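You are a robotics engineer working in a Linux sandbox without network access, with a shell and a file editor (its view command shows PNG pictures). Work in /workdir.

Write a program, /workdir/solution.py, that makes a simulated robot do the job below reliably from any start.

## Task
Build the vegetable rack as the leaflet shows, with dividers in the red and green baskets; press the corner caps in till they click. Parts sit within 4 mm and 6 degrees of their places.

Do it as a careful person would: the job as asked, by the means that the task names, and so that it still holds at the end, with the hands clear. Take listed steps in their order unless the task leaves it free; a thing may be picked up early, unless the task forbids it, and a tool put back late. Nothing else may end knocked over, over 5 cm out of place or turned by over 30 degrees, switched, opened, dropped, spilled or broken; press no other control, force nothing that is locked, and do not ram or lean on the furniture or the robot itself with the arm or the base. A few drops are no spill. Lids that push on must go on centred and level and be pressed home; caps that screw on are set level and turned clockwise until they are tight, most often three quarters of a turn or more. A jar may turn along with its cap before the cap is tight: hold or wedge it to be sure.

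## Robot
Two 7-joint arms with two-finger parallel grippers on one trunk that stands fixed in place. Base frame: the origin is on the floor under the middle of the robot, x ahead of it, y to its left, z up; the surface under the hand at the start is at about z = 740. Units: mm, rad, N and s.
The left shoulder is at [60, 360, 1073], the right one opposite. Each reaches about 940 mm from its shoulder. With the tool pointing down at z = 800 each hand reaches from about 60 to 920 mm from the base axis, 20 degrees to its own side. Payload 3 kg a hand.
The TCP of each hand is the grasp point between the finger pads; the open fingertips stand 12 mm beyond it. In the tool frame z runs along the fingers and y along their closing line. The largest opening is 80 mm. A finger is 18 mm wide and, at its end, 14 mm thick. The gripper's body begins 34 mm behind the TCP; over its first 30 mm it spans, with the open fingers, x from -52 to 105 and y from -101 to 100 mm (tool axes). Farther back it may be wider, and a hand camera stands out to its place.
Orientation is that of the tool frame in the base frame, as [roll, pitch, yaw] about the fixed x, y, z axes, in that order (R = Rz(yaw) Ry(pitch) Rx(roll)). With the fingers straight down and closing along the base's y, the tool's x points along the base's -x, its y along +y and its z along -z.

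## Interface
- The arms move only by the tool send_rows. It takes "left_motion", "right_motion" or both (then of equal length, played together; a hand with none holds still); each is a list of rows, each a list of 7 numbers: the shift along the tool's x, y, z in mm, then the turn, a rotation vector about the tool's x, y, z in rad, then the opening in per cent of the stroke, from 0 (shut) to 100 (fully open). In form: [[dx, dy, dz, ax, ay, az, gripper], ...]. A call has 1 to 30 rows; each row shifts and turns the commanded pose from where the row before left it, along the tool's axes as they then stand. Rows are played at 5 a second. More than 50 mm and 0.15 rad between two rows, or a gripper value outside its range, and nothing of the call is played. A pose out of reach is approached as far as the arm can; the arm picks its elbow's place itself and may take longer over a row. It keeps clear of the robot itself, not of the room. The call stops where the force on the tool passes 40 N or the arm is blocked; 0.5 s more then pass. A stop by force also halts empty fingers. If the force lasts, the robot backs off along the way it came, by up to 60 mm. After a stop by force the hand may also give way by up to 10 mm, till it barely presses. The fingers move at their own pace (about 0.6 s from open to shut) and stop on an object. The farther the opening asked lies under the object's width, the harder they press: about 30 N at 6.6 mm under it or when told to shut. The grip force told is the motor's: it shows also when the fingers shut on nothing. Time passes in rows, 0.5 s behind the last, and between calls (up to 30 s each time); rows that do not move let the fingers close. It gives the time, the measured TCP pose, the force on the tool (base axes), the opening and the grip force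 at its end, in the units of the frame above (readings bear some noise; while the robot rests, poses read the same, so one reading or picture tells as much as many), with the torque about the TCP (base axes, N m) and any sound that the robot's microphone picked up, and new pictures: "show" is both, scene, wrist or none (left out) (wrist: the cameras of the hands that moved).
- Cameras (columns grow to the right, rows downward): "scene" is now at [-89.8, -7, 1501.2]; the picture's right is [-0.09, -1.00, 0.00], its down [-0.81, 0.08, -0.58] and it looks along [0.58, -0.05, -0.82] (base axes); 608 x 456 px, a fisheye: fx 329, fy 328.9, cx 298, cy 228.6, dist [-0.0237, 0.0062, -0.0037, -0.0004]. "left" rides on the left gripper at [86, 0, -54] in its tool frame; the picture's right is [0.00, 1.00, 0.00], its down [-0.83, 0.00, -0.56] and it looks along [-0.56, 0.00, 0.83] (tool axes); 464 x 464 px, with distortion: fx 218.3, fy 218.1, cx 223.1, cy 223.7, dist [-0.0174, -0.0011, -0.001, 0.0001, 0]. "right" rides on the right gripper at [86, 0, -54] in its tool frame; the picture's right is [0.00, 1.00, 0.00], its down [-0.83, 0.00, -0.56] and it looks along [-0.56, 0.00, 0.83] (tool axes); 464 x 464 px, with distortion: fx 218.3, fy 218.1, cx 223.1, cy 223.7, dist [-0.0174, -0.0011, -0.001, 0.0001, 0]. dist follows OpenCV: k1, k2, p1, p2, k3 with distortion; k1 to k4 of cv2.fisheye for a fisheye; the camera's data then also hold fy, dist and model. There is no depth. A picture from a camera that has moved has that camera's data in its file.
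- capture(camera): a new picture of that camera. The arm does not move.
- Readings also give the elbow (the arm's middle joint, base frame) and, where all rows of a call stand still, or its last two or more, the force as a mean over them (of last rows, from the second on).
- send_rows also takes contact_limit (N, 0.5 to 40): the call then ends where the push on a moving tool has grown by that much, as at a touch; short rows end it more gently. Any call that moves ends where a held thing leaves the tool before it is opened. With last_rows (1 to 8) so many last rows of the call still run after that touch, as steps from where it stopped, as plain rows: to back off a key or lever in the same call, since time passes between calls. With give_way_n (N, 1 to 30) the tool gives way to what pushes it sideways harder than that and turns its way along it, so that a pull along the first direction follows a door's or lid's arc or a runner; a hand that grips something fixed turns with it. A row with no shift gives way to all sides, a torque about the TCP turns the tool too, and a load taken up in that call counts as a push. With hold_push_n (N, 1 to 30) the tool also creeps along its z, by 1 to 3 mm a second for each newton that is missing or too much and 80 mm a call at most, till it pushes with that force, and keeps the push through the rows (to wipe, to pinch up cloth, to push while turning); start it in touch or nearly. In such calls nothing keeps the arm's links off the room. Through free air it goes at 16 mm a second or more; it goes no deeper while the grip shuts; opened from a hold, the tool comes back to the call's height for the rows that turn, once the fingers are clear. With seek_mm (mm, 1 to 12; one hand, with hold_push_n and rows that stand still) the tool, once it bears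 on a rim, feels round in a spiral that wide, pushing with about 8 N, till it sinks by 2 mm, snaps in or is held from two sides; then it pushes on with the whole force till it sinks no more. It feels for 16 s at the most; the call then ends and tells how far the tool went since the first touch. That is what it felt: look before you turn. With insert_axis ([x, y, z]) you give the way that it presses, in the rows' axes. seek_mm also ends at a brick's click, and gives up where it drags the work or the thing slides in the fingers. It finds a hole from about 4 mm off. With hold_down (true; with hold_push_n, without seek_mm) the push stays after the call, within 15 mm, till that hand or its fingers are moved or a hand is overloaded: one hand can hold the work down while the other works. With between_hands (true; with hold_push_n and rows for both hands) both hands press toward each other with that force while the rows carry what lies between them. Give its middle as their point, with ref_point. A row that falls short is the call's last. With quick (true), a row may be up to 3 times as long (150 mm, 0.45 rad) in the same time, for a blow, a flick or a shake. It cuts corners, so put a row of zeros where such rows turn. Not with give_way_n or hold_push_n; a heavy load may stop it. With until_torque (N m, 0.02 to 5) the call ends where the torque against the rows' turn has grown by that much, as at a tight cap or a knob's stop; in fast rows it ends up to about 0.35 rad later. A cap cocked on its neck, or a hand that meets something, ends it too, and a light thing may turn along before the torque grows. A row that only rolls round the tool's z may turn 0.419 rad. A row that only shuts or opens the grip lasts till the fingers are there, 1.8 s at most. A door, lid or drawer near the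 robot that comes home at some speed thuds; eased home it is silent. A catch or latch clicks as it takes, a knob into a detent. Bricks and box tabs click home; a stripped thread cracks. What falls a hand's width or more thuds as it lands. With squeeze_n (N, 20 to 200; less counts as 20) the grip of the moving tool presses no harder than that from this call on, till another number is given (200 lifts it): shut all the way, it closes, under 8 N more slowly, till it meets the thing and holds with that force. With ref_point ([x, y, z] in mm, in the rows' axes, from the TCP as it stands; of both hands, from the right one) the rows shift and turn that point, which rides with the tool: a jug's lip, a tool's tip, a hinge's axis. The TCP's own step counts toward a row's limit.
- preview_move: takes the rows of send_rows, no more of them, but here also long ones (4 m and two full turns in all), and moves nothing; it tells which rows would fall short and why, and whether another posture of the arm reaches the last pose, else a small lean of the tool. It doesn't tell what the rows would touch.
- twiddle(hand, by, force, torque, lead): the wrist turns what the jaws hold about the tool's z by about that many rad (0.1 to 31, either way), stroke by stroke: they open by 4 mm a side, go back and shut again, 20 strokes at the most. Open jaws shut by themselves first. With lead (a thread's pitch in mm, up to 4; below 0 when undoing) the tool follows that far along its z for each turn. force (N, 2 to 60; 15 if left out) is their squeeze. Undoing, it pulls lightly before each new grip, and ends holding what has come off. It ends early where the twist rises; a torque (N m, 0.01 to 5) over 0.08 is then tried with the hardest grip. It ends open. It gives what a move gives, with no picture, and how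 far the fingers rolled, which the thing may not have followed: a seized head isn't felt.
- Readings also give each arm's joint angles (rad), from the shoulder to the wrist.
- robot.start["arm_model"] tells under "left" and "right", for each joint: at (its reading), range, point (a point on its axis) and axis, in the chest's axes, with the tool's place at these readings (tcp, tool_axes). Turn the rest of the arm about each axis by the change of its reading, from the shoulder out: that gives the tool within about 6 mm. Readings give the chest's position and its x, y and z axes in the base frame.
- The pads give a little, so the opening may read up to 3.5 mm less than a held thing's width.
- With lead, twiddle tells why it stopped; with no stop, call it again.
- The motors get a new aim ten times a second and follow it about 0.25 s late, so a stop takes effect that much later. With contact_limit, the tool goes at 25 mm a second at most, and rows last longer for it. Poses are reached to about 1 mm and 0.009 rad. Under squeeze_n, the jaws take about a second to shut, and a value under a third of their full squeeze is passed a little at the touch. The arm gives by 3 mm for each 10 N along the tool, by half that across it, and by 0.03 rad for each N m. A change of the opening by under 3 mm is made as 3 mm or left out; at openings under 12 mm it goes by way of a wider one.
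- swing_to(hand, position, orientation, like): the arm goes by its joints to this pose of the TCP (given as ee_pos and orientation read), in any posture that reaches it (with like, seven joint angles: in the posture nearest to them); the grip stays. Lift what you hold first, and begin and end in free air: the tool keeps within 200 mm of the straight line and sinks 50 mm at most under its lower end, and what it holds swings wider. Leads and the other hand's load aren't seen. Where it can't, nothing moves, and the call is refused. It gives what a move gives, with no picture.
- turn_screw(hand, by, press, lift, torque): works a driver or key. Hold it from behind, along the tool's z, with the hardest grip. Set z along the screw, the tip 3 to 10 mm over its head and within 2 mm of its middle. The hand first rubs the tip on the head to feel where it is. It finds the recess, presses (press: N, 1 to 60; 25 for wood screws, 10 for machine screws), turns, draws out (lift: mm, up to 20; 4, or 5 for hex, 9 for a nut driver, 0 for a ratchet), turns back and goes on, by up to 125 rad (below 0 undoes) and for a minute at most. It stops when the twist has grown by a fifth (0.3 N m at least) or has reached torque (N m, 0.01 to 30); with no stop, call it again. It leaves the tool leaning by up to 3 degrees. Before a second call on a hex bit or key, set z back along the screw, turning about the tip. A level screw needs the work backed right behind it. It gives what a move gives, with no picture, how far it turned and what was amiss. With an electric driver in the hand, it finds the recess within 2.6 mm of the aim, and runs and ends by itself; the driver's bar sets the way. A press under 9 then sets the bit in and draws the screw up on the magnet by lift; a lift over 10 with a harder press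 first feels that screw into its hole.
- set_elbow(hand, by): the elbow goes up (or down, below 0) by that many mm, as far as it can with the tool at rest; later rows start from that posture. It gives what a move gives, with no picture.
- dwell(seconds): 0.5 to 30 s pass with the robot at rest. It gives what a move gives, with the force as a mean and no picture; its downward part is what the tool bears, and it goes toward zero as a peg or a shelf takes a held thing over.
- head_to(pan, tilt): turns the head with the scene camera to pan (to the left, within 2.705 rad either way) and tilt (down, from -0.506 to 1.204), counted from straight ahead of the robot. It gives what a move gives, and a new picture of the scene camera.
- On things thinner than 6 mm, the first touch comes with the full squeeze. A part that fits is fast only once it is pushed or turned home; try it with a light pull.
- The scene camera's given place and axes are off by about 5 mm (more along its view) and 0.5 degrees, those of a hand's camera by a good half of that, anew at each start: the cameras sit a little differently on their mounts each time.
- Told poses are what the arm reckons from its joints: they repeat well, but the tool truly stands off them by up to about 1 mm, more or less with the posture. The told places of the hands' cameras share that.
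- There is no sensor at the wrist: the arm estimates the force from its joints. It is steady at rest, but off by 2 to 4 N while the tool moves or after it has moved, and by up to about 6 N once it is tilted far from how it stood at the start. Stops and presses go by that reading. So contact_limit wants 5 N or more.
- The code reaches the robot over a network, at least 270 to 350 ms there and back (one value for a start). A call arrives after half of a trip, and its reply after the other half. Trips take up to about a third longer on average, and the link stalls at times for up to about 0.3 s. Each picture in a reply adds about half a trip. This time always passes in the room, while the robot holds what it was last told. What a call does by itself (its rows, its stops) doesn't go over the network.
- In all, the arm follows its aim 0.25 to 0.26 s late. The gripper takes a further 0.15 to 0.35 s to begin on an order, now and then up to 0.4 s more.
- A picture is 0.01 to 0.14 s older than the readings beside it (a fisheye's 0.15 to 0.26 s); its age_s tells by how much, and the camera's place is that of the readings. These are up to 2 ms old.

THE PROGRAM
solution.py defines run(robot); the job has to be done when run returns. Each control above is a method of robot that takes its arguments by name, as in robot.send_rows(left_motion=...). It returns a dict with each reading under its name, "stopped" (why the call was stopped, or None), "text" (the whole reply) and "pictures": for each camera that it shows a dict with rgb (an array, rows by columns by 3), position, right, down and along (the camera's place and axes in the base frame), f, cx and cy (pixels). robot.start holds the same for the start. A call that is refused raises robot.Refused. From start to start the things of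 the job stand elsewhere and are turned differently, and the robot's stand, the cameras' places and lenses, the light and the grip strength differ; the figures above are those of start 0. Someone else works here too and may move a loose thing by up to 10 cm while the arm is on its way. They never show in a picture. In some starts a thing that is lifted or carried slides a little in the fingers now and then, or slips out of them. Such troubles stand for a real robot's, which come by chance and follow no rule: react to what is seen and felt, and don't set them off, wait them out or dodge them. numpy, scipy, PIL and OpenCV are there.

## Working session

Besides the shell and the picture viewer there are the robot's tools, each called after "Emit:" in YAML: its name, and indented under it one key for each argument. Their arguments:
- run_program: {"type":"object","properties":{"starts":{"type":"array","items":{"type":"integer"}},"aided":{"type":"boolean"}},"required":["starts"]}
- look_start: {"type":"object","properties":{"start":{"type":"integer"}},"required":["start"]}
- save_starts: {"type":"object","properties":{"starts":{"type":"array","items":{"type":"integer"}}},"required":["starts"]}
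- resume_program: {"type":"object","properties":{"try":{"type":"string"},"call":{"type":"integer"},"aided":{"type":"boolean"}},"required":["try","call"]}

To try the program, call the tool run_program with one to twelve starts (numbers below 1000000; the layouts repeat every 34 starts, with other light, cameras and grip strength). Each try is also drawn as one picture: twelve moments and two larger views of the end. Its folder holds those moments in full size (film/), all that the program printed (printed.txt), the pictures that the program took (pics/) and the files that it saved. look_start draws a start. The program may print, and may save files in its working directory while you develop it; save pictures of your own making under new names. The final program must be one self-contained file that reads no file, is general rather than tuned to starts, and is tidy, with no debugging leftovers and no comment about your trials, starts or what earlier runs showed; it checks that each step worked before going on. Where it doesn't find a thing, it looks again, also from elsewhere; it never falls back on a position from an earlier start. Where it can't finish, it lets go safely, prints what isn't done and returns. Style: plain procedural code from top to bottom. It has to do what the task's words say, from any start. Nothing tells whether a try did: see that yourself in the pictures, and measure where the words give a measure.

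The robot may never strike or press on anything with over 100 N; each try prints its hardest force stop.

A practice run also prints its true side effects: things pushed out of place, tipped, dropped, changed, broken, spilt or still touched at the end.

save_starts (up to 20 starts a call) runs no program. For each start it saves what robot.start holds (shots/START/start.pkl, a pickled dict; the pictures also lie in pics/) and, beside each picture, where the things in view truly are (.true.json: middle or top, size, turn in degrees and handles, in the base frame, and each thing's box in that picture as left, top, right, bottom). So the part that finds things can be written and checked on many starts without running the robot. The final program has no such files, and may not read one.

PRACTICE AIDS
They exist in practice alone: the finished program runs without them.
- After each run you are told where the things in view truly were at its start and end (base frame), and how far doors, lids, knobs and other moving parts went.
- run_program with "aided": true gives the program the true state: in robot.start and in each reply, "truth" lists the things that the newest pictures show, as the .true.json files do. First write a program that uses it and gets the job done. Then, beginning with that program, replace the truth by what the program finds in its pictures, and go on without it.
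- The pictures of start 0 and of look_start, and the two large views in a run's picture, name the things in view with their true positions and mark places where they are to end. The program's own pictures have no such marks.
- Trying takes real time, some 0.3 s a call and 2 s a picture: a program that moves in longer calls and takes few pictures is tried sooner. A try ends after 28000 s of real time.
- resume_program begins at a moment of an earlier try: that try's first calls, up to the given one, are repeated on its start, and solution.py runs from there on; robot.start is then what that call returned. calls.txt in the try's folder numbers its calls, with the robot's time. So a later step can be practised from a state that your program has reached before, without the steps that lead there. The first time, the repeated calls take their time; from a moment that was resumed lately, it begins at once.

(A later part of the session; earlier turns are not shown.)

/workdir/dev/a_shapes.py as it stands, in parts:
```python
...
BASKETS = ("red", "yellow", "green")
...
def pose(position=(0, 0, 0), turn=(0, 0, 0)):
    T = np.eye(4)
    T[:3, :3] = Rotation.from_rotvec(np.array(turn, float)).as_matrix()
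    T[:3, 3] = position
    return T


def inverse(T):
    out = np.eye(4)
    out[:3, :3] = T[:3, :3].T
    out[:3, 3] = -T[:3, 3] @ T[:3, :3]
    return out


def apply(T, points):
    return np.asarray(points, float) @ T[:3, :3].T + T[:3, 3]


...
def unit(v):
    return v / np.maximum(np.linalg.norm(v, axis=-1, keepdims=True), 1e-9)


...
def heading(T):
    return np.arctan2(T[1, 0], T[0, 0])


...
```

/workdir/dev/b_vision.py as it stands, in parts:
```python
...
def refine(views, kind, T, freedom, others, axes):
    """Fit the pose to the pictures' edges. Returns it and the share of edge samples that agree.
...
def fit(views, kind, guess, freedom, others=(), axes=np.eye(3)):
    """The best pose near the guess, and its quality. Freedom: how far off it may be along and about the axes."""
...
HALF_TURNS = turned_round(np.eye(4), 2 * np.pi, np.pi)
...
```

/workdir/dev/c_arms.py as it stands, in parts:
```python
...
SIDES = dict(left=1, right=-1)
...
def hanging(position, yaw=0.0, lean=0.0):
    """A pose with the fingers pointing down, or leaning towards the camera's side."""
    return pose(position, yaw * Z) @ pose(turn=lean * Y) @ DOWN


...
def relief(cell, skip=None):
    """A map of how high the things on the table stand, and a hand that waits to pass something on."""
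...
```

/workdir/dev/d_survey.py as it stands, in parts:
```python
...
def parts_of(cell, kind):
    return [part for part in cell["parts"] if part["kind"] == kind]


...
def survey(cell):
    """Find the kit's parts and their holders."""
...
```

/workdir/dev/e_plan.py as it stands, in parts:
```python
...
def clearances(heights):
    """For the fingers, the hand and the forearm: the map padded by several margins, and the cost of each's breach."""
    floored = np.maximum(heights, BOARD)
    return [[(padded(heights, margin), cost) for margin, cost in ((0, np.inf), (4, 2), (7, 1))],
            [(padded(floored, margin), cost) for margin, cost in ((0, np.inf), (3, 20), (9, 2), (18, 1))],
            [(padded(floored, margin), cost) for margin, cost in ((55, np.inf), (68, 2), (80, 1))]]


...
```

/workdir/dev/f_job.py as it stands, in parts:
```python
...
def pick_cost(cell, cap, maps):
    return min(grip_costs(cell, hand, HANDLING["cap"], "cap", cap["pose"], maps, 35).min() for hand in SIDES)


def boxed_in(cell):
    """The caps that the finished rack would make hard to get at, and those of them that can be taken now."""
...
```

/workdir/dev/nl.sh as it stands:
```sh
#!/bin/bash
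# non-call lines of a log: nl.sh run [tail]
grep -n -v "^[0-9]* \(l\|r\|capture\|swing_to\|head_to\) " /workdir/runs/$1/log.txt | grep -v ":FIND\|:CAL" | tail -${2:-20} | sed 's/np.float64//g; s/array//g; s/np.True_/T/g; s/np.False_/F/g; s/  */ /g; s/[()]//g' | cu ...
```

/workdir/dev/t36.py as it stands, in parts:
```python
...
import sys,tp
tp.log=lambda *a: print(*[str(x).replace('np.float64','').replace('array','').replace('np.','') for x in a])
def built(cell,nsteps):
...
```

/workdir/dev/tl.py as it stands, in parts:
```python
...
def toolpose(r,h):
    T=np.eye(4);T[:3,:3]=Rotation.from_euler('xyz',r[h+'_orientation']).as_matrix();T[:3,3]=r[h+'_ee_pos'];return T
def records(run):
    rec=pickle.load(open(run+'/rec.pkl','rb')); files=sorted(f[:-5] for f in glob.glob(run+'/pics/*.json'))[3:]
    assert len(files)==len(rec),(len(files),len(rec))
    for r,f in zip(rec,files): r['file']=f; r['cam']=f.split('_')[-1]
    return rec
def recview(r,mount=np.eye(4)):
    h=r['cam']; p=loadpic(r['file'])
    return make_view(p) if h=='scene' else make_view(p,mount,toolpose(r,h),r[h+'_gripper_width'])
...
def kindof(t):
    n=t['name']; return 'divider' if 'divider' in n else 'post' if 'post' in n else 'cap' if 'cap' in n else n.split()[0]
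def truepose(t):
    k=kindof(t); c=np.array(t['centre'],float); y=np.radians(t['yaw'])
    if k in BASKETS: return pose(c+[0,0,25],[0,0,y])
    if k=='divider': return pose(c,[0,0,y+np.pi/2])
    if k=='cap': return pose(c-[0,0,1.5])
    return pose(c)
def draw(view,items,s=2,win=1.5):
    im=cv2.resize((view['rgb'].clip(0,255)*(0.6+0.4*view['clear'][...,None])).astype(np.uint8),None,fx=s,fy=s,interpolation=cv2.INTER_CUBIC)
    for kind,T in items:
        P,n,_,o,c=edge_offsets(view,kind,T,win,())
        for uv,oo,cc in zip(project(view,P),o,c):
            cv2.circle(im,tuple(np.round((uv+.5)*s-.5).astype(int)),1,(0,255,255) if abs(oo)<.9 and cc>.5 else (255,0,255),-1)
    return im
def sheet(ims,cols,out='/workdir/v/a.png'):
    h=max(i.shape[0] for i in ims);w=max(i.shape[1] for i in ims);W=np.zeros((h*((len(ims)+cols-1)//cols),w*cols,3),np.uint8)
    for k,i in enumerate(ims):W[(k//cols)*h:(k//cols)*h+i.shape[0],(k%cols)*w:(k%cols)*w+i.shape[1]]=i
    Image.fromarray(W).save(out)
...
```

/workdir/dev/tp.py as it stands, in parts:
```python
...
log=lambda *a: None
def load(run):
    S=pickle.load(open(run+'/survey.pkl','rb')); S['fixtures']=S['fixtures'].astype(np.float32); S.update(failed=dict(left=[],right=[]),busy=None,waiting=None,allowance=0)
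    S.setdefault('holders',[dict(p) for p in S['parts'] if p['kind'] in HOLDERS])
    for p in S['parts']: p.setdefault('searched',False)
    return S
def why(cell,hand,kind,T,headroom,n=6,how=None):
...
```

```bash
cd /workdir/dev; ./nl.sh 018_start112 300 200 | awk -F: '$1>195 && $1<300'; ./nl.sh 018_start124 300 200 | awk -F: '$1>110 && $1<240'
```

```text
196:PLAN post left 4.5 [385.04 219.89 800.06] [460.47 168.86 950. ] [-0.38 0. -0. -0.34 -0. 0. ] [ 0. 0. 19.]
199:PRE post 0.82 [0.5 0.1 0.04] | err [ 0.55 -0. 0.09] tilt 0/0
204:HELD post 0.66 [3.43 1.96 1.78] [0. 0.19 0. ] | err [-1.41 3.4 -1.68] tilt 11/0
205:RACK yellow 0.89 [0.68 0.56 0.93] 0.008 | err [ 0.48 -0.51 0.93] tilt 0/0
208:DOWN post 0, 0 True 15.4
211:HELD post 0.67 [ 0.54 -0.49 0.09] [ 0. -0.02 -0. ] | err [-1.11 3.1 -2.64] tilt 1/11
212:RACK yellow 0.9 [-0.28 0.46 0.95] -0.002 | err [ 0.17 -0.09 0.95] tilt 1/0
215:DOWN post 0, 0 True 15.2
218:HELD post 0.6 [ 0.13 -0.12 -0.52] [0. 0.01 0. ] | err [-1.62 3.25 -2.06] tilt 1/10
219:RACK yellow 0.88 [-0.06 -0.29 1.05] -0.002 | err [ 0.14 -0.33 1.04] tilt 0/0
222:DOWN post 0, 1.2 True 15.8
225:HELD post 0.69 [-0.35 -0.28 -0.02] [ 0. -0.01 -0. ] | err [-1.72 3.08 -2.07] tilt 1/10
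226:RACK yellow 0.9 [0.23 0.18 0.74] 0.0 | err [ 0.36 -0.15 0.74] tilt 0/0
229:DOWN post 0, -1.2 True 15.6
232:HELD post 0.66 [0.01 0.18 0.37] [-0. 0. -0.] | err [-0.85 3.19 -2.33] tilt 0/10
233:RACK yellow 0.88 [-0.01 -0.1 0.53] 0.002 | err [ 0.34 -0.25 0.53] tilt 0/0
236:DOWN post 1.5, 0 True 15.4
239:HELD post 0.65 [-0.39 -0.11 0.19] [ 0. -0.01 -0. ] | err [-0.84 3.12 -1.96] tilt 0/10
240:RACK yellow 0.85 [ 0.2 -0.1 0.38] 0.001 | err [ 0.6 -0.28 0.38] tilt 0/0
243:DOWN post -1.5, 0 True 15.6
246:HELD post 0.63 [ 0.27 -0.02 -0.46] [ 0. 0.02 -0. ] | err [-1.61 2.68 -1.54] tilt 1/9
247:RACK yellow 0.82 [ 0.1 -0.18 0.51] 0.0 | err [ 0.72 -0.44 0.51] tilt 0/0
250:DOWN post 0, 2.4 True 15.9
253:HELD post 0.65 [-0.31 -0.14 0.32] [ 0. -0.01 0. ] | err [-1.25 2.67 -2.31] tilt 1/10
254:RACK yellow 0.85 [0.19 0.12 0.47] -0.0 | err [ 0.9 -0.33 0.46] tilt 0/0
257:DOWN post 0, -2.4 True 15.6
259:HITCH the post won't go in
262:HELD post 0.86 [-5.28 -0.21 -1.33] [ 0. -0.13 -0. ] | err [ 2.09 -0.64 -0.23] tilt 7/9
265:DOWN post 0, 0 True -0.0
274:NOTE rack 0.76 [-0.9 -0.71 0.84] | err [-1. -1.06 0.83] tilt 0/0
281:NOTE search post [383.01 223.3 752. ] [0.81, [384.62, 219.88, 800.71], 1.0, T, 0.81, [384.43, 219.73, 801.29], -1.0, T, 0.8, [384.43, 219.75, 801.34], -1.0, T]
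282:NOTE found post 0.81 [384.62 219.88 800.71] 1.0 | err [-0.38 -0.12 0.71] tilt 0/0
283:PLAN post left 4.9 [384.62 219.88 800.71] [459.83 168.35 950. ] [-0.38 -0. 0. -1.64 -0. 0. ] [ 0. 0. 19.]
286:PRE post 0.83 [0.45 0.45 0. ] | err [0.07 0.32 0.71] tilt 0/0
291:HELD post 0.87 [-0.5 1.62 -0.19] [ 0. -0.02 -0. ] | err [ 0.37 -0.56 1.19] tilt 1/2
292:RACK yellow 0.91 [0.15 0.09 0.08] -0.001 | err [-0.83 -0.83 0.08] tilt 0/0
295:DOWN post 0, 0 True 1.3
299:HOME post 0.82 [0.42 0.4 0.76] [-0. 0. 0.] | err [-0.37 -0.77 0.76] tilt 0/0
111:PLAN post right 5.0 [ 384.51 -293.84 800.05] [ 577.31 -182.68 840. ] [-0.58 -0.08 0.13 -0.45 -0.07 0.13] [ 0. 0. 19.]
114:PRE post 0.65 [-0.22 0.4 -0.04] | err [-0.72 1.56 0.01] tilt 0/0
119:HELD post 0.47 [ 0.06 0.8 -0.87] [-0. -0. 0.] | err [-0.11 1.21 1.37] tilt 0/1
120:RACK red 0.84 [ 0.25 0.57 -0.31] 0.002 
123:DOWN post 0, 0 True 1.0
127:HOME post 0.79 [ 0.19 -0.12 -0.28] [0. 0. 0.] | err [-1.02 1.9 -0.28] tilt 0/0
128:PLAN post right 5.1 [384.92 70.45 800.22] [461.97 24.12 840. ] [-0.38 0. -0. -0.28 0. -0. ] [ 0. 0. 19.]
131:PRE post 0.74 [-0.86 0.13 0. ] | err [-0.94 0.58 0.22] tilt 0/0
136:HELD post 0.54 [-0.01 0.66 0.75] [ 0. 0.01 -0. ] | err [-0.45 1.31 0.35] tilt 0/0
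137:RACK red 0.91 [-0.22 -0.76 -0.13] -0.001 
140:DOWN post 0, 0 True 12.5
143:HELD post 0.7 [-0.27 0.62 -0.36] [0. 0.01 0. ] | err [-0.31 2.15 -0.6 ] tilt 1/1
144:RACK red 0.89 [ 0.4 0.09 -0.06] -0.004 
147:DOWN post 0, 0 True 0.3
151:HOME post 0.83 [ 0.23 -0.04 0.72] [-0. -0. -0.] | err [-1.11 0.65 0.72] tilt 0/0
152:PLAN post left 5.8 [385.16 135.25 800.04] [578.68 23.05 840. ] [-0.44 -0. -0. -0.48 0. 0. ] [ 0. 0. 19.]
157:PRE post 0.79 [-0.34 -0.07 0.06] | err [-0.18 0.17 0.1 ] tilt 0/0
161:HITCH the left arm stopped: stopped in row 4 left hand: the held thing left the tool; the commanded pose is now the measured one
171:NOTE rack 0.7 [ 0.71 0.65 -0.08] 
179:NOTE search post [401.08 125.55 752. ] [0.72, [385.23, 135.45, 800.09], 1.0, T, 0.68, [385.24, 135.67, 800.61], -1.0, T, 0.68, [385.19, 135.65, 800.58], -1.0, T]
180:NOTE found post 0.72 [385.23 135.45 800.09] 1.0 | err [0.23 0.45 0.09] tilt 0/0
181:PLAN post left 5.2 [385.23 135.45 800.09] [579.67 23.54 840. ] [-0.44 0. -0. -0.48 0. 0. ] [ 0. 0. 19.]
184:PRE post 0.76 [-0.42 0.52 0.13] | err [-0.19 0.97 0.22] tilt 0/0
189:HELD post 0.41 [ -2.4 -0.06 -19.8 ] [0. 0.11 0. ] | err [ 1.22 -1.53 83.39] tilt 6/0
190:RACK red 0.76 [ 0.27 -1.59 0.41] 0.002 
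192:HITCH the left arm stopped: stopped in row 1 left hand: the held thing left the tool; the commanded pose is now the measured one
202:NOTE rack 0.67 [ 0.02 1.23 -0.09] 
211:NOTE search post [580.82 20.58 755. ] [0.74, [579.69, 22.87, 840.35], 1.0, T, 0.71, [579.48, 22.93, 840.31], -1.0, T, 0.7, [579.56, 22.85, 840.25], -1.0, T]
218:NOTE search post [579.69 22.87 840.35] [0.76, [579.72, 22.62, 840.14], 1.0, T, 0.74, [579.55, 22.8 , 840.26], -1.0, T, 0.73, [579.61, 22.74, 840.27], -1.0, T]
219:NOTE found post 0.76 [579.72 22.62 840.14] 1.0 | err [-0.28 0.62 0.14] tilt 0/0
220:PLAN post left 6.0 [579.72 22.62 840.14] [580.02 23.14 840. ] [-0.47 -0. -0. -0.48 0. 0. ] [ 0. 0. 24.]
223:PRE post 0.83 [ 0.06 -0.02 0.04] | err [-0.22 0.6 0.17] tilt 0/0
228:HELD post 0.84 [-0.32 -0.15 -0.2 ] [0. 0.01 0. ] | err [-0.4 0.83 -0.1 ] tilt 1/0
229:RACK red 0.89 [-0.06 -0.95 0.3 ] 0.002 
232:DOWN post 0, 0 True 0.3
236:HOME post 0.85 [-0.43 0.22 0.47] [-0. 0. 0.] | err [-0.7 0.54 0.47] tilt 0/0
237:PLAN yellow left 4.1 [507.69 291.62 802.11] [521. -80.26 920. ] [-0.1 -0. -0. -0.88 0. 0. ] [ -0. -66.2 -24. ]
```

```bash
cd /workdir/dev; cat tl.py; cat > t38.py <<'E'
from tp import *
import sys
# draw HELD fits: args run:line
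def held_case(run,line):
    run='/workdir/runs/'+run; cell=load(run); R={r['n']:r for r in records(run)}; L=open(run+'/log.txt').read().split('\n')
    n=[int(l.split()[0]) for l in L[:line] if ' capture ' in l][-1]
    return cell,recview(R[n],cell['mounts'][R[n]['cam']]),R[n]
if __name__=='__main__':
    ims=[]
    for a in sys.argv[1:]:
        run,line=a.split(':'); cell,v,r=held_case(run,int(line)); ims.append(cv2.resize(np.uint8(np.clip(v['rgb'],0,255)),None,fx=1.4,fy=1.4))
    sheet(ims,2)
E
python3 t38.py 018_start108:284 018_start112:204 018_start124:119 018_start124:189
```

```text
import os; os.environ["OMP_NUM_THREADS"]=os.environ["OPENBLAS_NUM_THREADS"]="1"
import json,glob,pickle,os,time
from PIL import Image
for f in ('a_shapes.py','b_vision.py'): exec(open('/workdir/dev/'+f).read())
np.set_printoptions(precision=2,suppress=True,linewidth=170)
def loadpic(path):
    c=json.load(open(path+'.json')); c['rgb']=np.array(Image.open(path+'.png').convert('RGB')); return c
def toolpose(r,h):
    T=np.eye(4);T[:3,:3]=Rotation.from_euler('xyz',r[h+'_orientation']).as_matrix();T[:3,3]=r[h+'_ee_pos'];return T
def records(run):
    rec=pickle.load(open(run+'/rec.pkl','rb')); files=sorted(f[:-5] for f in glob.glob(run+'/pics/*.json'))[3:]
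    assert len(files)==len(rec),(len(files),len(rec))
    for r,f in zip(rec,files): r['file']=f; r['cam']=f.split('_')[-1]
    return rec
def recview(r,mount=np.eye(4)):
    h=r['cam']; p=loadpic(r['file'])
    return make_view(p) if h=='scene' else make_view(p,mount,toolpose(r,h),r[h+'_gripper_width'])
def truth(i):
    T={}
    for c in ['scene','left','right']:
        for t in json.load(open(f'/workdir/shots/{i%34}/pics/000_{c}.true.json'))['things']: T[(t['name'],tuple(t['centre']))]=t
    T=list(T.values()); d=np.mean([t['centre'] for t in T if 'divider' in t['name']],0)
    T.append(dict(name='red rack basket',centre=[d[0]+170,d[1],785],yaw=-90,tilt=0)); return T
def kindof(t):
    n=t['name']; return 'divider' if 'divider' in n else 'post' if 'post' in n else 'cap' if 'cap' in n else n.split()[0]
def truepose(t):
    k=kindof(t); c=np.array(t['centre'],float); y=np.radians(t['yaw'])
    if k in BASKETS: return pose(c+[0,0,25],[0,0,y])
    if k=='divider': return pose(c,[0,0,y+np.pi/2])
    if k=='cap': return pose(c-[0,0,1.5])
    return pose(c)
def draw(view,items,s=2,win=1.5):
    im=cv2.resize((view['rgb'].clip(0,255)*(0.6+0.4*view['clear'][...,None])).astype(np.uint8),None,fx=s,fy=s,interpolation=cv2.INTER_CUBIC)
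    for kind,T in items:
        P,n,_,o,c=edge_offsets(view,kind,T,win,())
        for uv,oo,cc in zip(project(view,P),o,c):
            cv2.circle(im,tuple(np.round((uv+.5)*s-.5).astype(int)),1,(0,255,255) if abs(oo)<.9 and cc>.5 else (255,0,255),-1)
    return im
def sheet(ims,cols,out='/workdir/v/a.png'):
    h=max(i.shape[0] for i in ims);w=max(i.shape[1] for i in ims);W=np.zeros((h*((len(ims)+cols-1)//cols),w*cols,3),np.uint8)
    for k,i in enumerate(ims):W[(k//cols)*h:(k//cols)*h+i.shape[0],(k%cols)*w:(k%cols)*w+i.shape[1]]=i
    Image.fromarray(W).save(out)
def alltruth(R,n=11):
    T={}
    for r in R[:n]:
        for t in r['truth'] or []: T[(t['name'],tuple(t['centre']))]=t
    return list(T.values())
```

View /workdir/v/a.png

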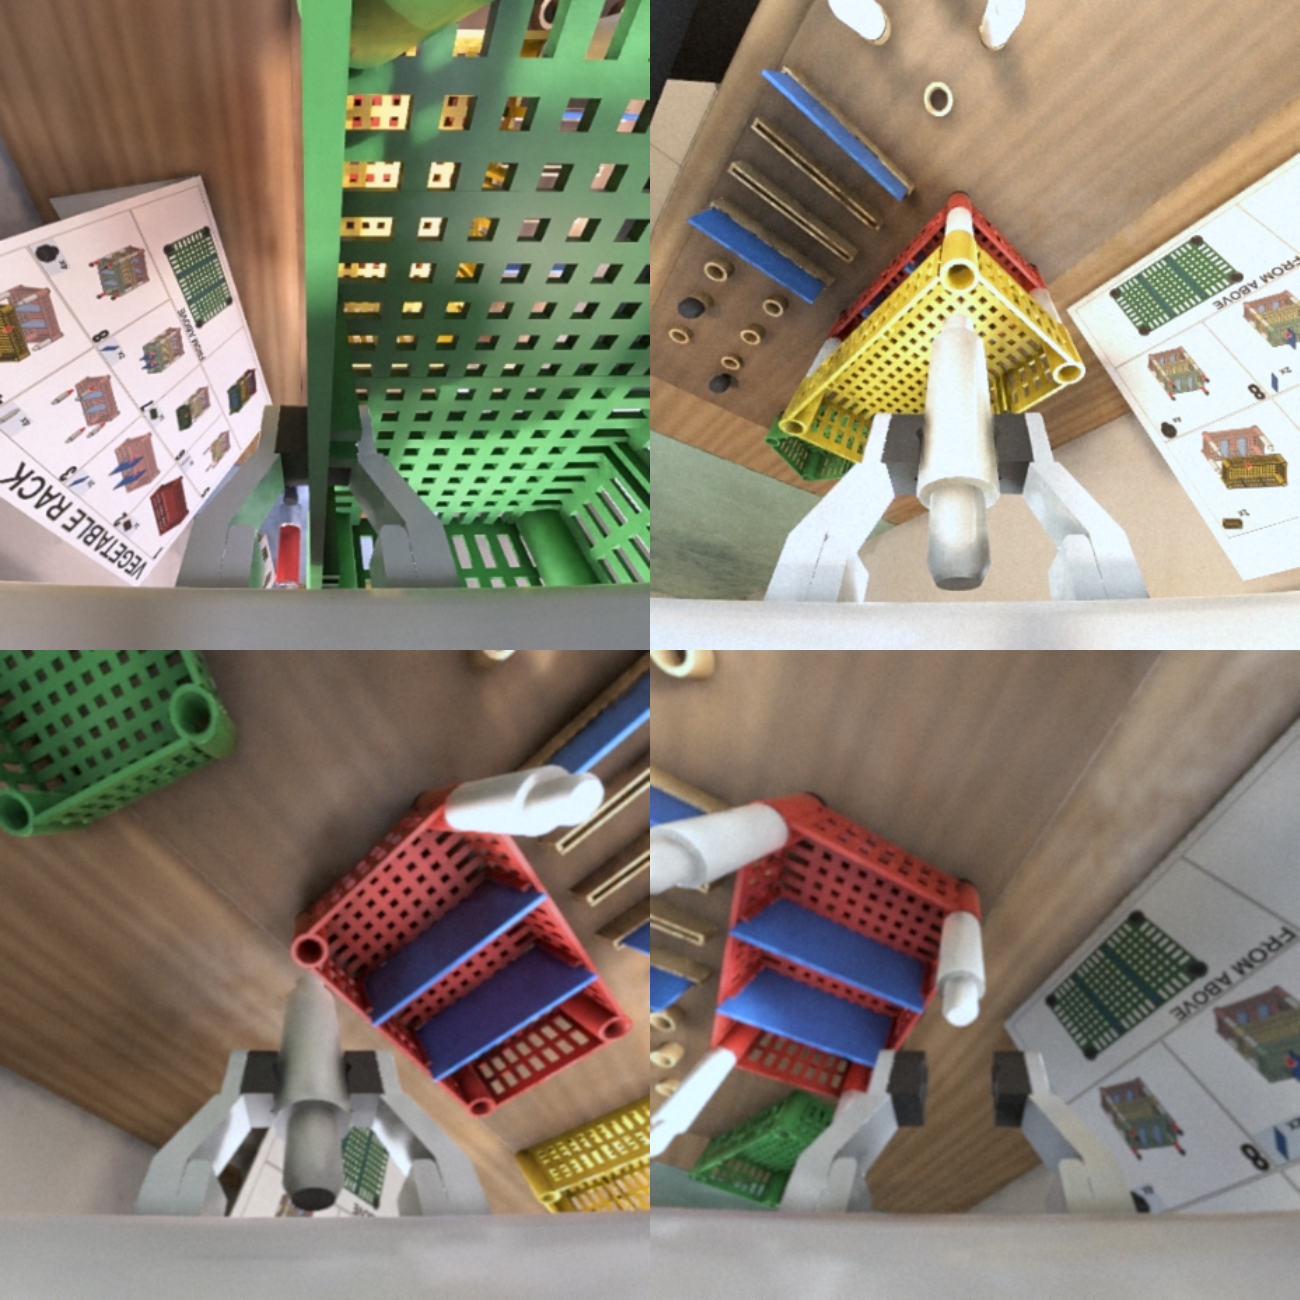

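```bash
cd /workdir/dev; cat slips.py; cat > t39.py <<'E'
from t38 import *
cell,v,r=held_case('018_start108',284)
t=[t for t in r['truth'] if 'green' in t['name']][0]; print(t)
T=truepose(t); print((inverse(v['tool'])@T).round(2))
grip=hanging([0,66.2,-24],0)
for turn in HALF_TURNS:
  for yaw in (0,np.pi):
    print(inverse(turn@hanging([0,66.2,-24],yaw))[:3,3])
ims=[]
for dx in (0,-12,12):
    G=pose(v['tool'][:3,0]*dx)@T
    F,q=refine([v],'green',G,np.array([8,2,8,.02,.04,.015])/4,(),v['tool'][:3,:3]); print(dx,q,(inverse(v['tool'])@F)[:3,3]); ims.append(draw(v,[('green',F)],s=1.4))
sheet(ims,3)
E
python3 t39.py; sed -n 279,284p ../runs/018_start108/log.txt | cut -c1-200
```

```text
import glob,re
for f in sorted(glob.glob('/workdir/runs/0*/log.txt')):
    L=open(f).read().split('\n'); kind=''; ev=[]; n=0; own=False
    for l in L:
        w=l.split()
        if w[:1]==['PRE'] and len(w)>1: kind=w[1]; own=False
        if 'own drop' in l: own=True
        if w[:1]==['HOME']: n+=1
        try:
            if 'left the tool' in l and w[0].isdigit():
                ev.append("OUT %s row %s/%s z=%s"%(kind,re.search(r'row (\d+)',l).group(1),w[2],l.split('[')[1].split(']')[0].split(',')[2]))
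            if w[:1]==['HELD'] and not own:
                v=[float(x) for x in l.split('[')[1].split(']')[0].split()]
                if abs(v[2])>5: ev.append(f"{w[1]} {v[2]:.0f}")
        except Exception: pass
    if n: print(f.split('/')[-2],n,*ev,sep=' | ')
{'name': 'green rack basket', 'centre': [622.0, -76.0, 1067.0], 'size': [230.0, 140.0, 50.0], 'yaw': 90.0, 'tilt': 0, 'foot_top_z': [1042.0, 1092.0]}
[[ -1.     0.     0.    -1.12]
 [  0.     1.    -0.    65.12]
 [ -0.    -0.    -1.   -23.64]
 [  0.     0.     0.     1.  ]]
[ -0.  -66.2 -24. ]
[  0.   66.2 -24. ]
[ -0.  -66.2 -24. ]
[  0.   66.2 -24. ]
0 0.9344360226643288 [ -2.51  65.82 -24.28]
-12 0.9016347414584456 [-14.45  65.86 -24.37]
12 0.9319810838434458 [  9.51  65.77 -24.21]
PRE green 0.84 [0.63 0.62 0.05] | err [-0.18  1.47  0.12] tilt 0/0
204 r 21 9 t 509.9 [628.4, -459.7, 778.1] [-3.138, -0.005, 2.279] F [1.5, 1.0, 0.5] w 32.2 q [-0.29  0.59  0.11  2.09 -0.14  0.48  0.78]
205 r 1  t 511.4 [628.4, -459.7, 778.2] [-3.138, -0.005, 2.279] F [2.1, 0.7, 0.4] w 2.8 q [-0.29  0.59  0.11  2.09 -0.13  0.48  0.78]
206 r 26  t 517.5 [687.2, -77.4, 1068.6] [-3.138, -0.003, -1.574] F [-0.1, 0.1, -0.7] w 2.8 q [-0.09  0.53  0.67  1.45 -0.34  1.28 -0.96]
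207 capture right taken
HELD green 0.92 [ 9.25 -0.3   0.18] [-0.01 -0.01 -0.  ] | err [ -0.94 -10.26   0.21] tilt 0/0
```

View /workdir/v/a.png

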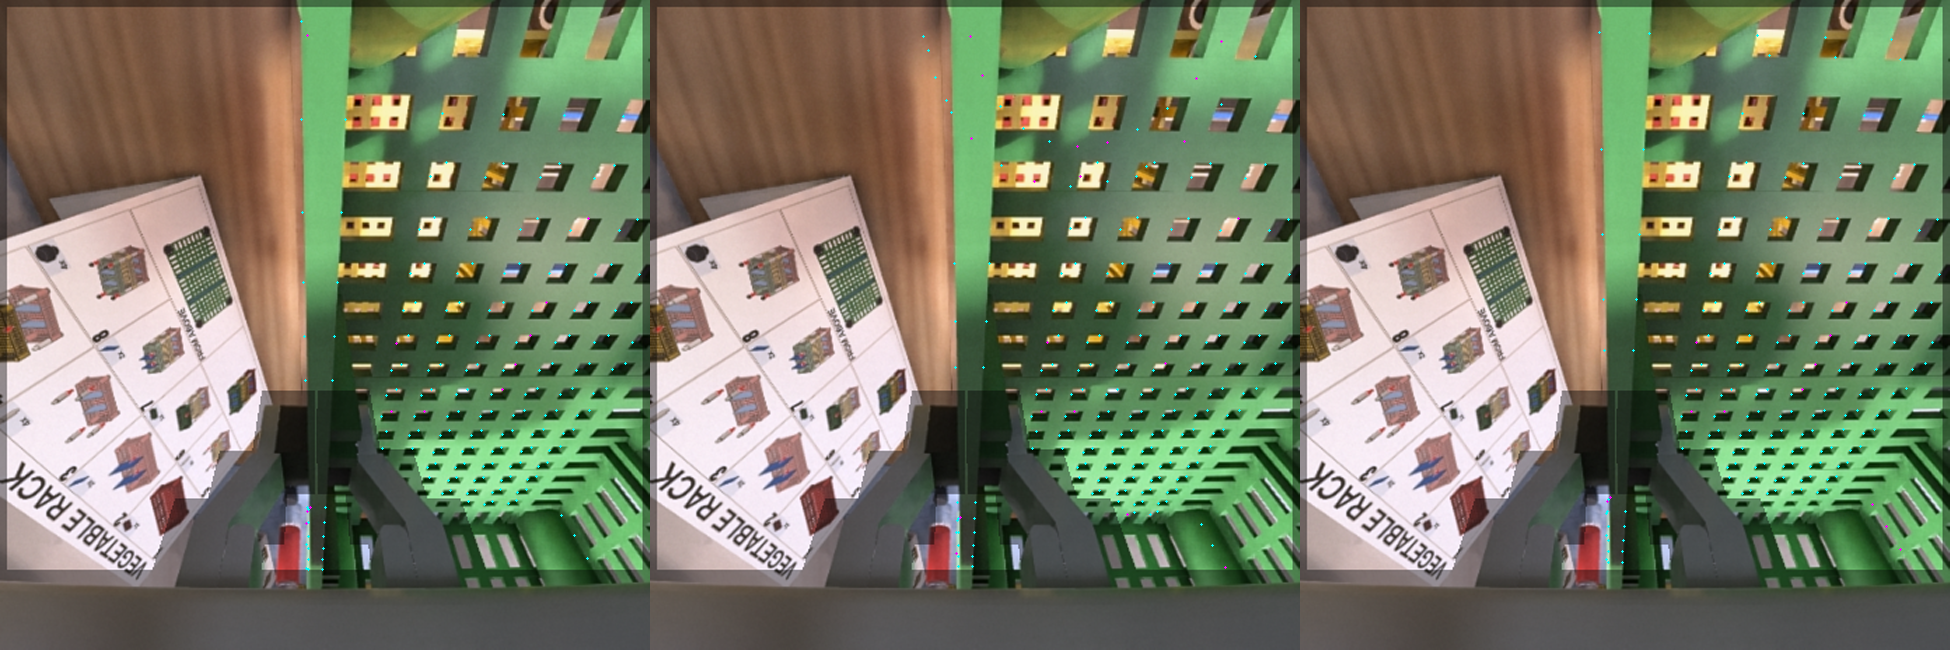

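```bash
cd /workdir/dev; cat > t40.py <<'E'
import glob,re,numpy as np
for f in sorted(glob.glob('/workdir/runs/0*/log.txt')):
    L=open(f).read().split('\n'); plan=''; own=False; first=False
    for i,l in enumerate(L):
        w=l.split()
        if w[:1]==['PLAN']: plan=l; own=False; first=True
        if 'own drop' in l: own=True
        if w[:1]==['HELD'] and not own:
            try:
                v=np.array([float(x) for x in l.split('[')[1].split(']')[0].split()]); r=np.array([float(x) for x in l.split('[')[2].split(']')[0].split()])
                lean=plan.split('[')[3].split(']')[0]
            except Exception: continue
            if np.linalg.norm(v)>4 or abs(r).max()>.07: print(f.split('/')[-2],i+1,re.sub(' +',' ',l)[:120],'|',re.sub(' +',' ',lean))
E
python3 t40.py
```

```text
010_start20 193 HELD yellow 0.93 [0.55 0.18 5.18] [-0. 0. -0.] | err [ 0.26 -0.77 -0.04] tilt 0/0 | -1.4 0. -0. -0.92 -0. -0. 
010_start20 306 HELD divider 0.95 [ 2.47 -0.41 -4.24] [ 0. -0.01 -0. ] | err [-1.64 0.03 3.63] tilt 1/0 |  0.73 -0. -0. 0.59 -0. -0. 
012_start49 142 HELD post 0.85 [ 2.9 -1.46 11.28] [0.01 0.08 0. ] | err [ 0.45 -1.46 -0.38] tilt 5/4 | -0.43 -0. 0. -0.38 0. -0. 
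014_start37 321 HELD divider 0.98 [ 4.85 0.75 -5.12] [ 0. 0.07 -0. ] | err [-4.98 -0.2 5.6 ] tilt 4/0 |  0.44 0.06 -0.14 0.41 0.06 -0.14
014_start48 323 HELD divider 0.94 [ 0.41 -0.45 23.42] [-0. 0.01 -0. ] | err [-0.76 -0.74 1.58] tilt 1/0 |  0.73 -0. 0. 0.59 0. -0. 
014_start50 292 HELD divider 0.92 [0.84 0.47 4.22] [0. 0.03 0. ] | err [ 0.49 1.05 -4.02] tilt 2/0 |  0.81 0. -0. 0.64 0. 0. 
014_start54 75 HELD divider 0.93 [ 1.92 0.21 -5.01] [ 0. -0.01 -0. ] | err [-1.32 0.29 3.81] tilt 1/0 |  0.75 -0. 0. 0.54 0. -0. 
014_start54 106 HELD divider 0.98 [-2.42 -0.42 4.26] [ 0. 0. -0.01] | err [ 0.49 0.31 -5.32] tilt 0/2 |  0.83 -0. -0. 0.64 0. -0. 
014_start64 67 HELD divider 0.98 [0.41 0.89 4.32] [-0. 0.01 -0. ] | err [ 2.48 1.83 -3.71] tilt 1/0 |  0.72 0. 0. 0.52 -0. -0. 
015_start75 150 HELD post 0.89 [-1.83 0.17 21.06] [0. 0.04 0. ] | err [ 0.62 1.28 -1.45] tilt 2/1 | -0.42 -0. -0. -0.38 0. -0. 
017_start90 177 HELD divider 0.97 [ 1.54 0.76 18.13] [-0. -0.01 -0. ] | err [1.01 0.54 0.06] tilt 0/1 |  0.81 0. 0. 0.6 -0. -0. 
017_start92 85 HELD divider 0.97 [-0.03 0.19 17.34] [0. 0. 0.] | err [-0.22 0.27 0.57] tilt 0/0 | 0.68 0. 0. 0.53 0. 0. 
017_start95 144 HELD post 0.8 [ 2.85 0.31 14.53] [ 0. 0.05 -0. ] | err [-1.94 3.83 1.13] tilt 3/0 | -0.44 0. -0. -0.41 0. 0. 
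017_start95 208 HELD post 0.84 [ 1.02 0.02 19.45] [0. 0.07 0. ] | err [-0.68 -0.38 -1.55] tilt 4/3 | -0.39 -0. 0. -0.41 0. 0. 
017_start97 94 HELD divider 0.72 [ 1.83 -0.69 34.78] [ 0. 0. -0.] | err [-0.23 0.27 -4.68] tilt 0/5 | 0.58 0. 0. 0.41 0. 0. 
018_start108 284 HELD green 0.92 [ 9.25 -0.3 0.18] [-0.01 -0.01 -0. ] | err [ -0.94 -10.26 0.21] tilt 0/0 |  0.69 0. 0. -1.15 0. 0. 
018_start110 280 HELD divider 0.94 [ 0.99 -0.04 20.55] [ 0. -0.01 -0. ] | err [-0.53 0.15 0.85] tilt 1/2 |  0.48 -0. -0. 0.41 -0. 0. 
018_start112 204 HELD post 0.66 [3.43 1.96 1.78] [0. 0.19 0. ] | err [-1.41 3.4 -1.68] tilt 11/0 | -0.38 0. -0. -0.34 -0. 0. 
018_start112 262 HELD post 0.86 [-5.28 -0.21 -1.33] [ 0. -0.13 -0. ] | err [ 2.09 -0.64 -0.23] tilt 7/9 | -0.38 0. -0. -0.34 -0. 0. 
018_start124 189 HELD post 0.41 [ -2.4 -0.06 -19.8 ] [0. 0.11 0. ] | err [ 1.22 -1.53 83.39] tilt 6/0 | -0.44 0. -0. -0.48 0. 0. 
018_start124 365 HELD divider 0.94 [ 2.14 1.6 -3.11] [0. 0. 0.] | err [-1.42 1.11 3.81] tilt 0/0 |  0.89 0. -0. 0.61 0. -0. 
018_start126 292 HELD divider 0.88 [ 4.32 -0.32 2.87] [ 0. -0.05 -0. ] | err [-4.22 -1.67 12.93] tilt 3/1 |  0.51 -0. 0. 0.43 0. -0. 
```

```bash
cd /workdir/dev; cat t17.py t32.py; cat > t41.py <<'E'
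from t36 import *
cell=load('/workdir/runs/018_start134')
red=parts_of(cell,'red')[0]
def put(kind,xy,T):
    p=min(parts_of(cell,kind),key=lambda p:np.linalg.norm(p['pose'][:2,3]-xy)); p['pose']=T; p['fitted']=True
cap=min(parts_of(cell,'cap'),key=lambda p:np.linalg.norm(p['pose'][:2,3]-[474,-34]))
def rep(): 
    print(pick_cost(cell,cap,clearances(relief(cell))), [c['pose'][:2,3] for c in boxed_in(cell)[0]])
rep()
put('divider',(400,95),pose([569.5,107,792],heading(red['pose'])*Z+np.pi/2*Z)); put('divider',(400,45),pose([569.5,34,792],heading(red['pose'])*Z+np.pi/2*Z)); rep()
put('post',(435,-79),pose([626,173,840])); rep()
for h in SIDES: why(cell,h,'cap',cap['pose'],35,4)
put('post',(365,-79),pose([510,172,840])); rep()
put('post',(435,-144),pose([628,-33,840])); rep()
put('post',(365,-144),pose([511,-33,840])); rep()
E
python3 t41.py
```

```text
from tp import *
import sys,tp
def transfer(cell,parts,seats,liking=no_liking):
    if not(parts and seats): return False
    k=parts[0]['kind']; how=HANDLING[k]; p=best_plan(cell,parts,seats,liking,how); h=p['hand']; cell['busy']=h
    if not np.isfinite(p['cost']): print(' INF',k,end=''); return False
    A,B=tool_poses(p); a=about_shoulder(h,np.array([A,B]))
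    st=stretch(h,np.array(carrying_way(cell,p,A,B))).max()
    c=p['cost']-liking(p['part'],p['seat'])
    print(f" {k[0]}{h[0]}{c:.0f}"+(f"z{abs(p['grip'][2,3]):.0f}" if k!='cap' and abs(p['grip'][2,3])!=dict(post=19,divider=7).get(k,24) else '')+(f"/{np.hypot(*a[0,4:]):.2f}" if np.hypot(*a[0,4:])>.2 else '')+(f"!{st:.0f}" if st>700 else ''),end='')
    p['part']['pose']=seat_pose(p['seat'])@p['turn'];p['part']['fitted']=p['seat']['filled']=p['seat']['base']['kind'] is not None
    return True
tp.transfer=transfer
for run in sys.argv[1:]:
    cell=load(run); print(run[-8:],end='')
    for kind,carrier in STEPS: print(' |',end=''); do_step(cell,kind,carrier)
    print()
from tp import *
import tp
cell=load('/workdir/runs/016_start81'); cell['parts']=[p for p in cell['parts'] if p['kind'] in BASKETS]
red,yellow,green=cell['parts']; yellow['pose']=shifted(red['pose'],110*Z); green['pose']=shifted(red['pose'],220*Z)
tp.log=print
class Stop(Exception): pass
def make_room(*a): raise Stop
tp.make_room=make_room
for kind,T in (('cap',pose([603,-122,763],1.08*Y)),('cap',pose([603,-85,763],1.08*Y)),('cap',pose([603,-65,763],1.08*Y)),('cap',pose([715,60,751],1.08*X)),('post',pose([603,-100,763],np.pi/2*Y)),('divider',pose([603,-110,754],np.pi/2*Z)@pose(turn=np.pi/2*X))):
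    p=dict(kind=kind,pose=T); cell['parts']=[red,yellow,green,p]; t=time.time()
    try: print(sweep(cell,[p],[]))
    except Stop: pass
    print(kind,T[:3,3],time.time()-t)
inf [array([473.76, -34.09])]
inf [array([473.76, -34.09])]
26.578289731966024 [array([473.76, -34.09])]
left True turn 23 grip 10 roll 0.50 lean [-0.  0.] strain/floor/fing/hand/arm [-220.7  -13.  -766.1   -2.1 -122.1]
left True turn 11 grip 10 roll -2.64 lean [-0.  0.] strain/floor/fing/hand/arm [-220.7  -13.  -766.1   -2.1 -122.1]
left True turn 11 grip 11 roll -2.64 lean [ 0.07 -0.13] strain/floor/fing/hand/arm [-237.6  -13.   -19.6   -2.2 -109.7]
left True turn 23 grip 9 roll 0.50 lean [ 0.07 -0.13] strain/floor/fing/hand/arm [-237.6  -13.   -19.6   -0.9 -109.7]
right True turn 11 grip 10 roll -2.21 lean [-0.  0.] strain/floor/fing/hand/arm [-217.9  -13.  -766.1   -2.1  -82.1]
right True turn 23 grip 10 roll 0.93 lean [-0.  0.] strain/floor/fing/hand/arm [-217.9  -13.  -766.1   -2.1  -82.1]
right True turn 11 grip 11 roll -2.21 lean [-0.12 -0.09] strain/floor/fing/hand/arm [-201.4  -13.   -19.6   -2.2  -73.9]
right True turn 23 grip 9 roll 0.93 lean [-0.12 -0.09] strain/floor/fing/hand/arm [-201.4  -13.   -19.6   -0.9  -73.9]
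26.578289731966024 [array([473.76, -34.09])]
26.578289731966024 [array([473.76, -34.09])]
inf [array([473.76, -34.09])]
```

```bash
cd /workdir/dev; cat > t42.py <<'E'
# benchmark cases for the held fit
from tp import *
import re
def cases(kinds,pat='/workdir/runs/01[2-9]*'):
    for run in sorted(glob.glob(pat)):
        if not os.path.exists(run+'/survey.pkl'): continue
        try: R={r['n']:r for r in records(run)}
        except AssertionError: continue
        mounts=pickle.load(open(run+'/survey.pkl','rb'))['mounts']; first=False
        for i,l in enumerate(open(run+'/log.txt')):
            w=l.split()
            if w[:1]==['PLAN']: plan=l; first=True
            if w and w[0].isdigit() and w[1]=='capture': n=int(w[0])
            if w[:1]==['HELD'] and first:
                first=False; kind=w[1]
                if kind not in kinds or 'err' not in l: continue
                try: g=np.array([float(x) for x in plan.split('[')[4].split(']')[0].split()])
                except Exception: continue
                r=R[n]; tool=toolpose(r,r['cam']); y=tool[:3,1]
                if abs(g[0])>.5 or g[2]<0 and kind not in BASKETS: continue
                yaw=np.arctan2(y[1],y[0])-np.pi/2
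                ts=[t for t in r['truth'] if kindof(t)==kind]
                off=lambda T: apply(T,[0,0,-25 if kind in BASKETS else 1.5 if kind=='cap' else 0])
                opts=[pose(tool[:3,3],(yaw+a)*Z)@pose(-g) for a in (0,np.pi)]
                d,E,t=min(((np.linalg.norm(off(E)-t['centre']),E,t) for E in opts for t in ts),key=lambda x:x[0])
                if d>40: continue
                yield run[-12:],i+1,kind,r,mounts[r['cam']],E,t,off
def sliding_axes(tool):
    x=unit(np.cross(Z,tool[:3,1])); return np.column_stack([x,tool[:3,1],np.cross(x,tool[:3,1])])
def held(view,kind,E,slips,gate=0.8,gain=0.15):
    usual,*rare=slips; ax=sliding_axes(view['tool'])
    T,q=fit([view],kind,E,usual,(),ax)
    if rare and q<gate:
        s=max([fit([view],kind,E,slip,(),ax) for slip in rare],key=quality_of)
        if s[1]>max(q,.5)+gain: T,q=s
    return T,q
if __name__=='__main__':
    import sys
    V=dict(old=dict(slips=[[5,3,22,.02,.2,1e-4]]),a=dict(slips=[[3,2,3,.02,.04,1e-4],[4,2,30,.02,.1,1e-4]],gate=2,gain=.05),b=dict(slips=[[4,2,28,.02,.08,1e-4]]))
    res={k:[] for k in V}
    for run,line,kind,r,m,E,t,off in cases(['post']):
        v=recview(r,m); row=[]
        for k,kw in V.items():
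            T,q=held(v,kind,E,**kw); e=off(T)-t['centre']; tilt=np.degrees(np.arccos(min(1,abs(T[2,2]))))
            res[k].append([np.hypot(*e[:2]),abs(e[2]),abs(tilt-t['tilt'])]); row.append((k,round(q,2),e.round(1),round(tilt)))
        if max(max(np.array(res[k][-1])/[3,3,3.5]) for k in V)>1: print(run,line,t['tilt'],(off(E)-t['centre']).round(1),*row,flush=True)
    for k in V: a=np.array(res[k]); print(k,len(a),a.mean(0),np.percentile(a,95,axis=0),a.max(0))
E
timeout 570 python3 t42.py | sed 's/np.float64//g;s/array//g' | cut -c1-230
```

```text
/014_start37 232 1 [-0.3  0.8  0. ] ('old', (0.81), ([-0.4,  0.8,  0.3]), 1) ('a', (0.88), ([ 1.6,  2.7, -2.3]), 3) ('b', (0.83), ([-0.6,  0.6,  0.5]), 1)
/015_start69 194 1 [ 0.1  1.7 -0.5] ('old', (0.6), ([ 0. ,  1.7, -0.8]), 2) ('a', (0.6), ([-2.3,  4. , -2. ]), 0) ('b', (0.52), ([-0.2,  1.8, -1.3]), 0)
/016_start89 275 1 [1.  1.  0.5] ('old', (0.69), ([-2.5, -2.1,  2.2]), 2) ('a', (0.62), ([0.3, 1. , 0.7]), 1) ('b', (0.6), ([0.5, 0.9, 0.7]), 1)
/017_start90 339 0 [ 1.4 -1.1  0.2] ('old', (0.8), ([-0.3,  1. ,  4.1]), 2) ('a', (0.84), ([0.1, 0.3, 3.4]), 0) ('b', (0.86), ([ 0.4, -0. ,  3.5]), 2)
/017_start90 360 0 [ 1.9 -3.2  0.1] ('old', (0.83), ([ 1. , -3. ,  1.4]), 3) ('a', (0.76), ([-1.5,  1.2,  2.9]), 1) ('b', (0.83), ([-1.4,  0.9,  4.9]), 1)
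/017_start90 388 1 [ 0.5 -2.5 -0.2] ('old', (0.63), ([ 0.7, -2.3, -2. ]), 0) ('a', (0.78), ([-0.3,  0.3,  4.1]), 2) ('b', (0.79), ([-0.3,  0.3,  4.1]), 2)
018_start108 250 1 [1.  2.3 0.9] ('old', (0.86), ([ 0.6,  2.4, -0.1]), 0) ('a', (0.87), ([ 1.2,  3.1, -0.6]), 1) ('b', (0.85), ([ 0.6,  2.4, -0. ]), 0)
018_start112 204 0 [-0.4 -0.4  0.1] ('old', (0.63), ([-1.4,  3.4, -1.7]), 11) ('a', (0.56), ([0.1, 0.3, 1.2]), 0) ('b', (0.52), ([-0.7,  1.4, -7.7]), 0)
018_start124 102 0 [-0.3  0.7 -0.3] ('old', (0.76), ([-0.8,  1.5, -1.1]), 1) ('a', (0.74), ([-1.2,  1.1, -0.6]), 0) ('b', (0.76), ([ 0.9,  3.2, -2.8]), 2)
018_start124 119 1 [0.5 0.6 0.5] ('old', (0.49), ([-0.1,  1.4,  1. ]), 0) ('a', (0.48), ([0.6, 2.1, 0.4]), 0) ('b', (0.52), ([ -3.4,  -2.2, -28. ]), 4)
018_start135 240 1 [ 0.1 -0.6 -0.7] ('old', (0.62), ([ 0.1, -0.8, -2.8]), 3) ('a', (0.64), ([-1.1,  0.1, -0.7]), 0) ('b', (0.66), ([-3.7,  2.6,  3.4]), 3)
old 233 [1.08 0.51 0.65] [2.2  1.45 1.2 ] [ 3.63  4.1  11.05]
a 233 [1.06 0.5  0.53] [2.14 1.37 0.93] [4.63 4.14 1.81]
b 233 [1.01 0.69 0.57] [2.01 1.75 0.95] [ 4.49 28.03  2.86]
```

```bash
cd /workdir/dev; cat > t43.py <<'E'
from t42 import *
import sys
kind=sys.argv[1]
S=dict(post=[[2.4,2,2.4,.02,.04,1e-4],[4,2,30,.02,.1,1e-4]],divider=[[2,3,2,.02,.03,.02],[3,3,35,.02,.03,.02],[5,3,8,.02,.12,.02]],cap=[[2.4,2,2.4,.02,.1,1e-4],[5,3,10,.02,.25,1e-4]])[kind]
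out=[]
for run,line,kind,r,m,E,t,off in cases([kind]):
    v=recview(r,m); ax=sliding_axes(v['tool']); row=[run,line,(off(E)-t['centre']).round(1),t['tilt']]
    for s in S:
        T,q=fit([v],kind,E,s,(),ax); row.append((q,off(T)-t['centre'],np.degrees(np.arccos(min(1,abs(T[2,2]))))))
    out.append(row)
pickle.dump(out,open(f'/tmp/held_{kind}.pkl','wb'))
E
(timeout 570 python3 t43.py post &  timeout 570 python3 t43.py divider; wait); cat > t44.py <<'E'
import pickle,numpy as np,sys
np.set_printoptions(precision=1,suppress=True)
for kind in sys.argv[1:]:
    O=pickle.load(open(f'/tmp/held_{kind}.pkl','rb')); print(kind,len(O))
    for run,line,e0,tilt,*F in O:
        best=max(F[1:],key=lambda f:f[0])
        if abs(e0[2])>4 or best[0]>F[0][0]+.05 and np.linalg.norm(best[1]-F[0][1])>2: print(run,line,e0,tilt,*[f"| {q:.2f} {e} {t:.0f}" for q,e,t in F])
E
python3 t44.py post divider
```

```text
post 233
/014_start37 232 [-0.3  0.8  0. ] 1 | 0.78 [-0.4  0.6 -0.1] 0 | 0.88 [ 1.6  2.7 -2.3] 3
/014_start54 251 [-0.5 -0.3  0.7] 1 | 0.71 [-0.8 -0.4  0.4] 0 | 0.78 [ 0.1  1.2 -0.9] 2
/015_start72 278 [0.1 0.5 0.2] 1 | 0.76 [-0.3  0.4  0. ] 0 | 0.84 [ 0.4  2.2 -1.9] 1
/015_start75 150 [-0.1 -0.6 19.6] 1 | 0.27 [-0.4 -0.5 19.5] 0 | 0.87 [-0.4 -0.4  0.2] 2
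/017_start90 339 [ 1.4 -1.1  0.2] 0 | 0.75 [ 1.1 -1.2  0.1] 0 | 0.87 [ 0.4 -0.   3.5] 2
/017_start90 360 [ 1.9 -3.2  0.1] 0 | 0.65 [ 0.8 -2.9 -0.1] 1 | 0.76 [-1.5  1.2  2.9] 1
/017_start90 388 [ 0.5 -2.5 -0.2] 1 | 0.63 [ 0.5 -2.1 -0.5] 0 | 0.78 [-0.3  0.3  4.1] 2
/017_start95 208 [ 0.2 -1.1 17.9] 3 | 0.26 [-0.1 -1.1 17.7] 0 | 0.82 [-0.5 -0.7 -1.8] 4
018_start135 240 [ 0.1 -0.6 -0.7] 1 | 0.57 [-0.3 -0.5 -1.1] 0 | 0.66 [-3.7  2.6  3.3] 3
divider 115
/014_start48 323 [-0.2 -0.4 25. ] 0 | 0.45 [-0.1 -0.9 25. ] 0 | 0.96 [ 0.3 -0.9  0.4] 0 | 0.83 [-7.  -0.7 19.2] 10
/015_start69 74 [ 1.3  0.2 -1.5] 0 | 0.80 [ 0.9  1.6 -1.5] 0 | 0.94 [0.8 1.5 0.8] 1 | 0.94 [ 2.1  1.6 -4.5] 2
/015_start75 294 [-1.2  0.1  0.8] 0 | 0.90 [-1.8 -0.1  0.5] 0 | 0.93 [-2.1 -0.1 -0.3] 0 | 0.96 [-3.2 -0.2  6.1] 2
/016_start87 315 [-2.   0.1 28.5] 0 | 0.41 [-1.9  0.5 28.5] 0 | 0.96 [-0.3  0.5 -1. ] 0 | 0.73 [-7.1  0.4 25.9] 5
/017_start90 177 [ 2.5 -0.2 18.2] 1 | 0.46 [ 2.5  0.3 18.2] 0 | 0.97 [1.  0.6 0.1] 0 | 0.89 [-3.   0.5 12.8] 4
/017_start92 85 [-0.2  0.  17.9] 0 | 0.46 [-0.2  0.1 17.9] 0 | 0.97 [-0.2  0.2  0.6] 0 | 0.86 [-3.5  0.2 14.2] 2
/017_start97 94 [ 1.6  0.8 30.1] 5 | 0.47 [ 1.4 -4.3 30. ] 0 | 0.76 [-0.3  0.1 -4.6] 0 | 0.72 [-8.1 -0.6 42.3] 1
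018_start110 280 [ 0.4  0.2 21.4] 2 | 0.50 [ 0.4  0.1 21.4] 0 | 0.94 [-0.5  0.1  1. ] 0 | 0.84 [-4.2 -0.1 15.3] 3
018_start124 365 [ 0.7 -0.5  0.7] 0 | 0.73 [0.8 1.1 0.8] 0 | 0.94 [-1.4  1.1  3.6] 0 | 0.92 [-0.3  1.   0.4] 1
018_start126 292 [ 0.1 -1.4 15.8] 1 | 0.56 [ 0.  -1.4 15.7] 0 | 0.90 [-1.6 -1.3  1.5] 0 | 0.87 [-4.  -1.7 11.5] 2
```

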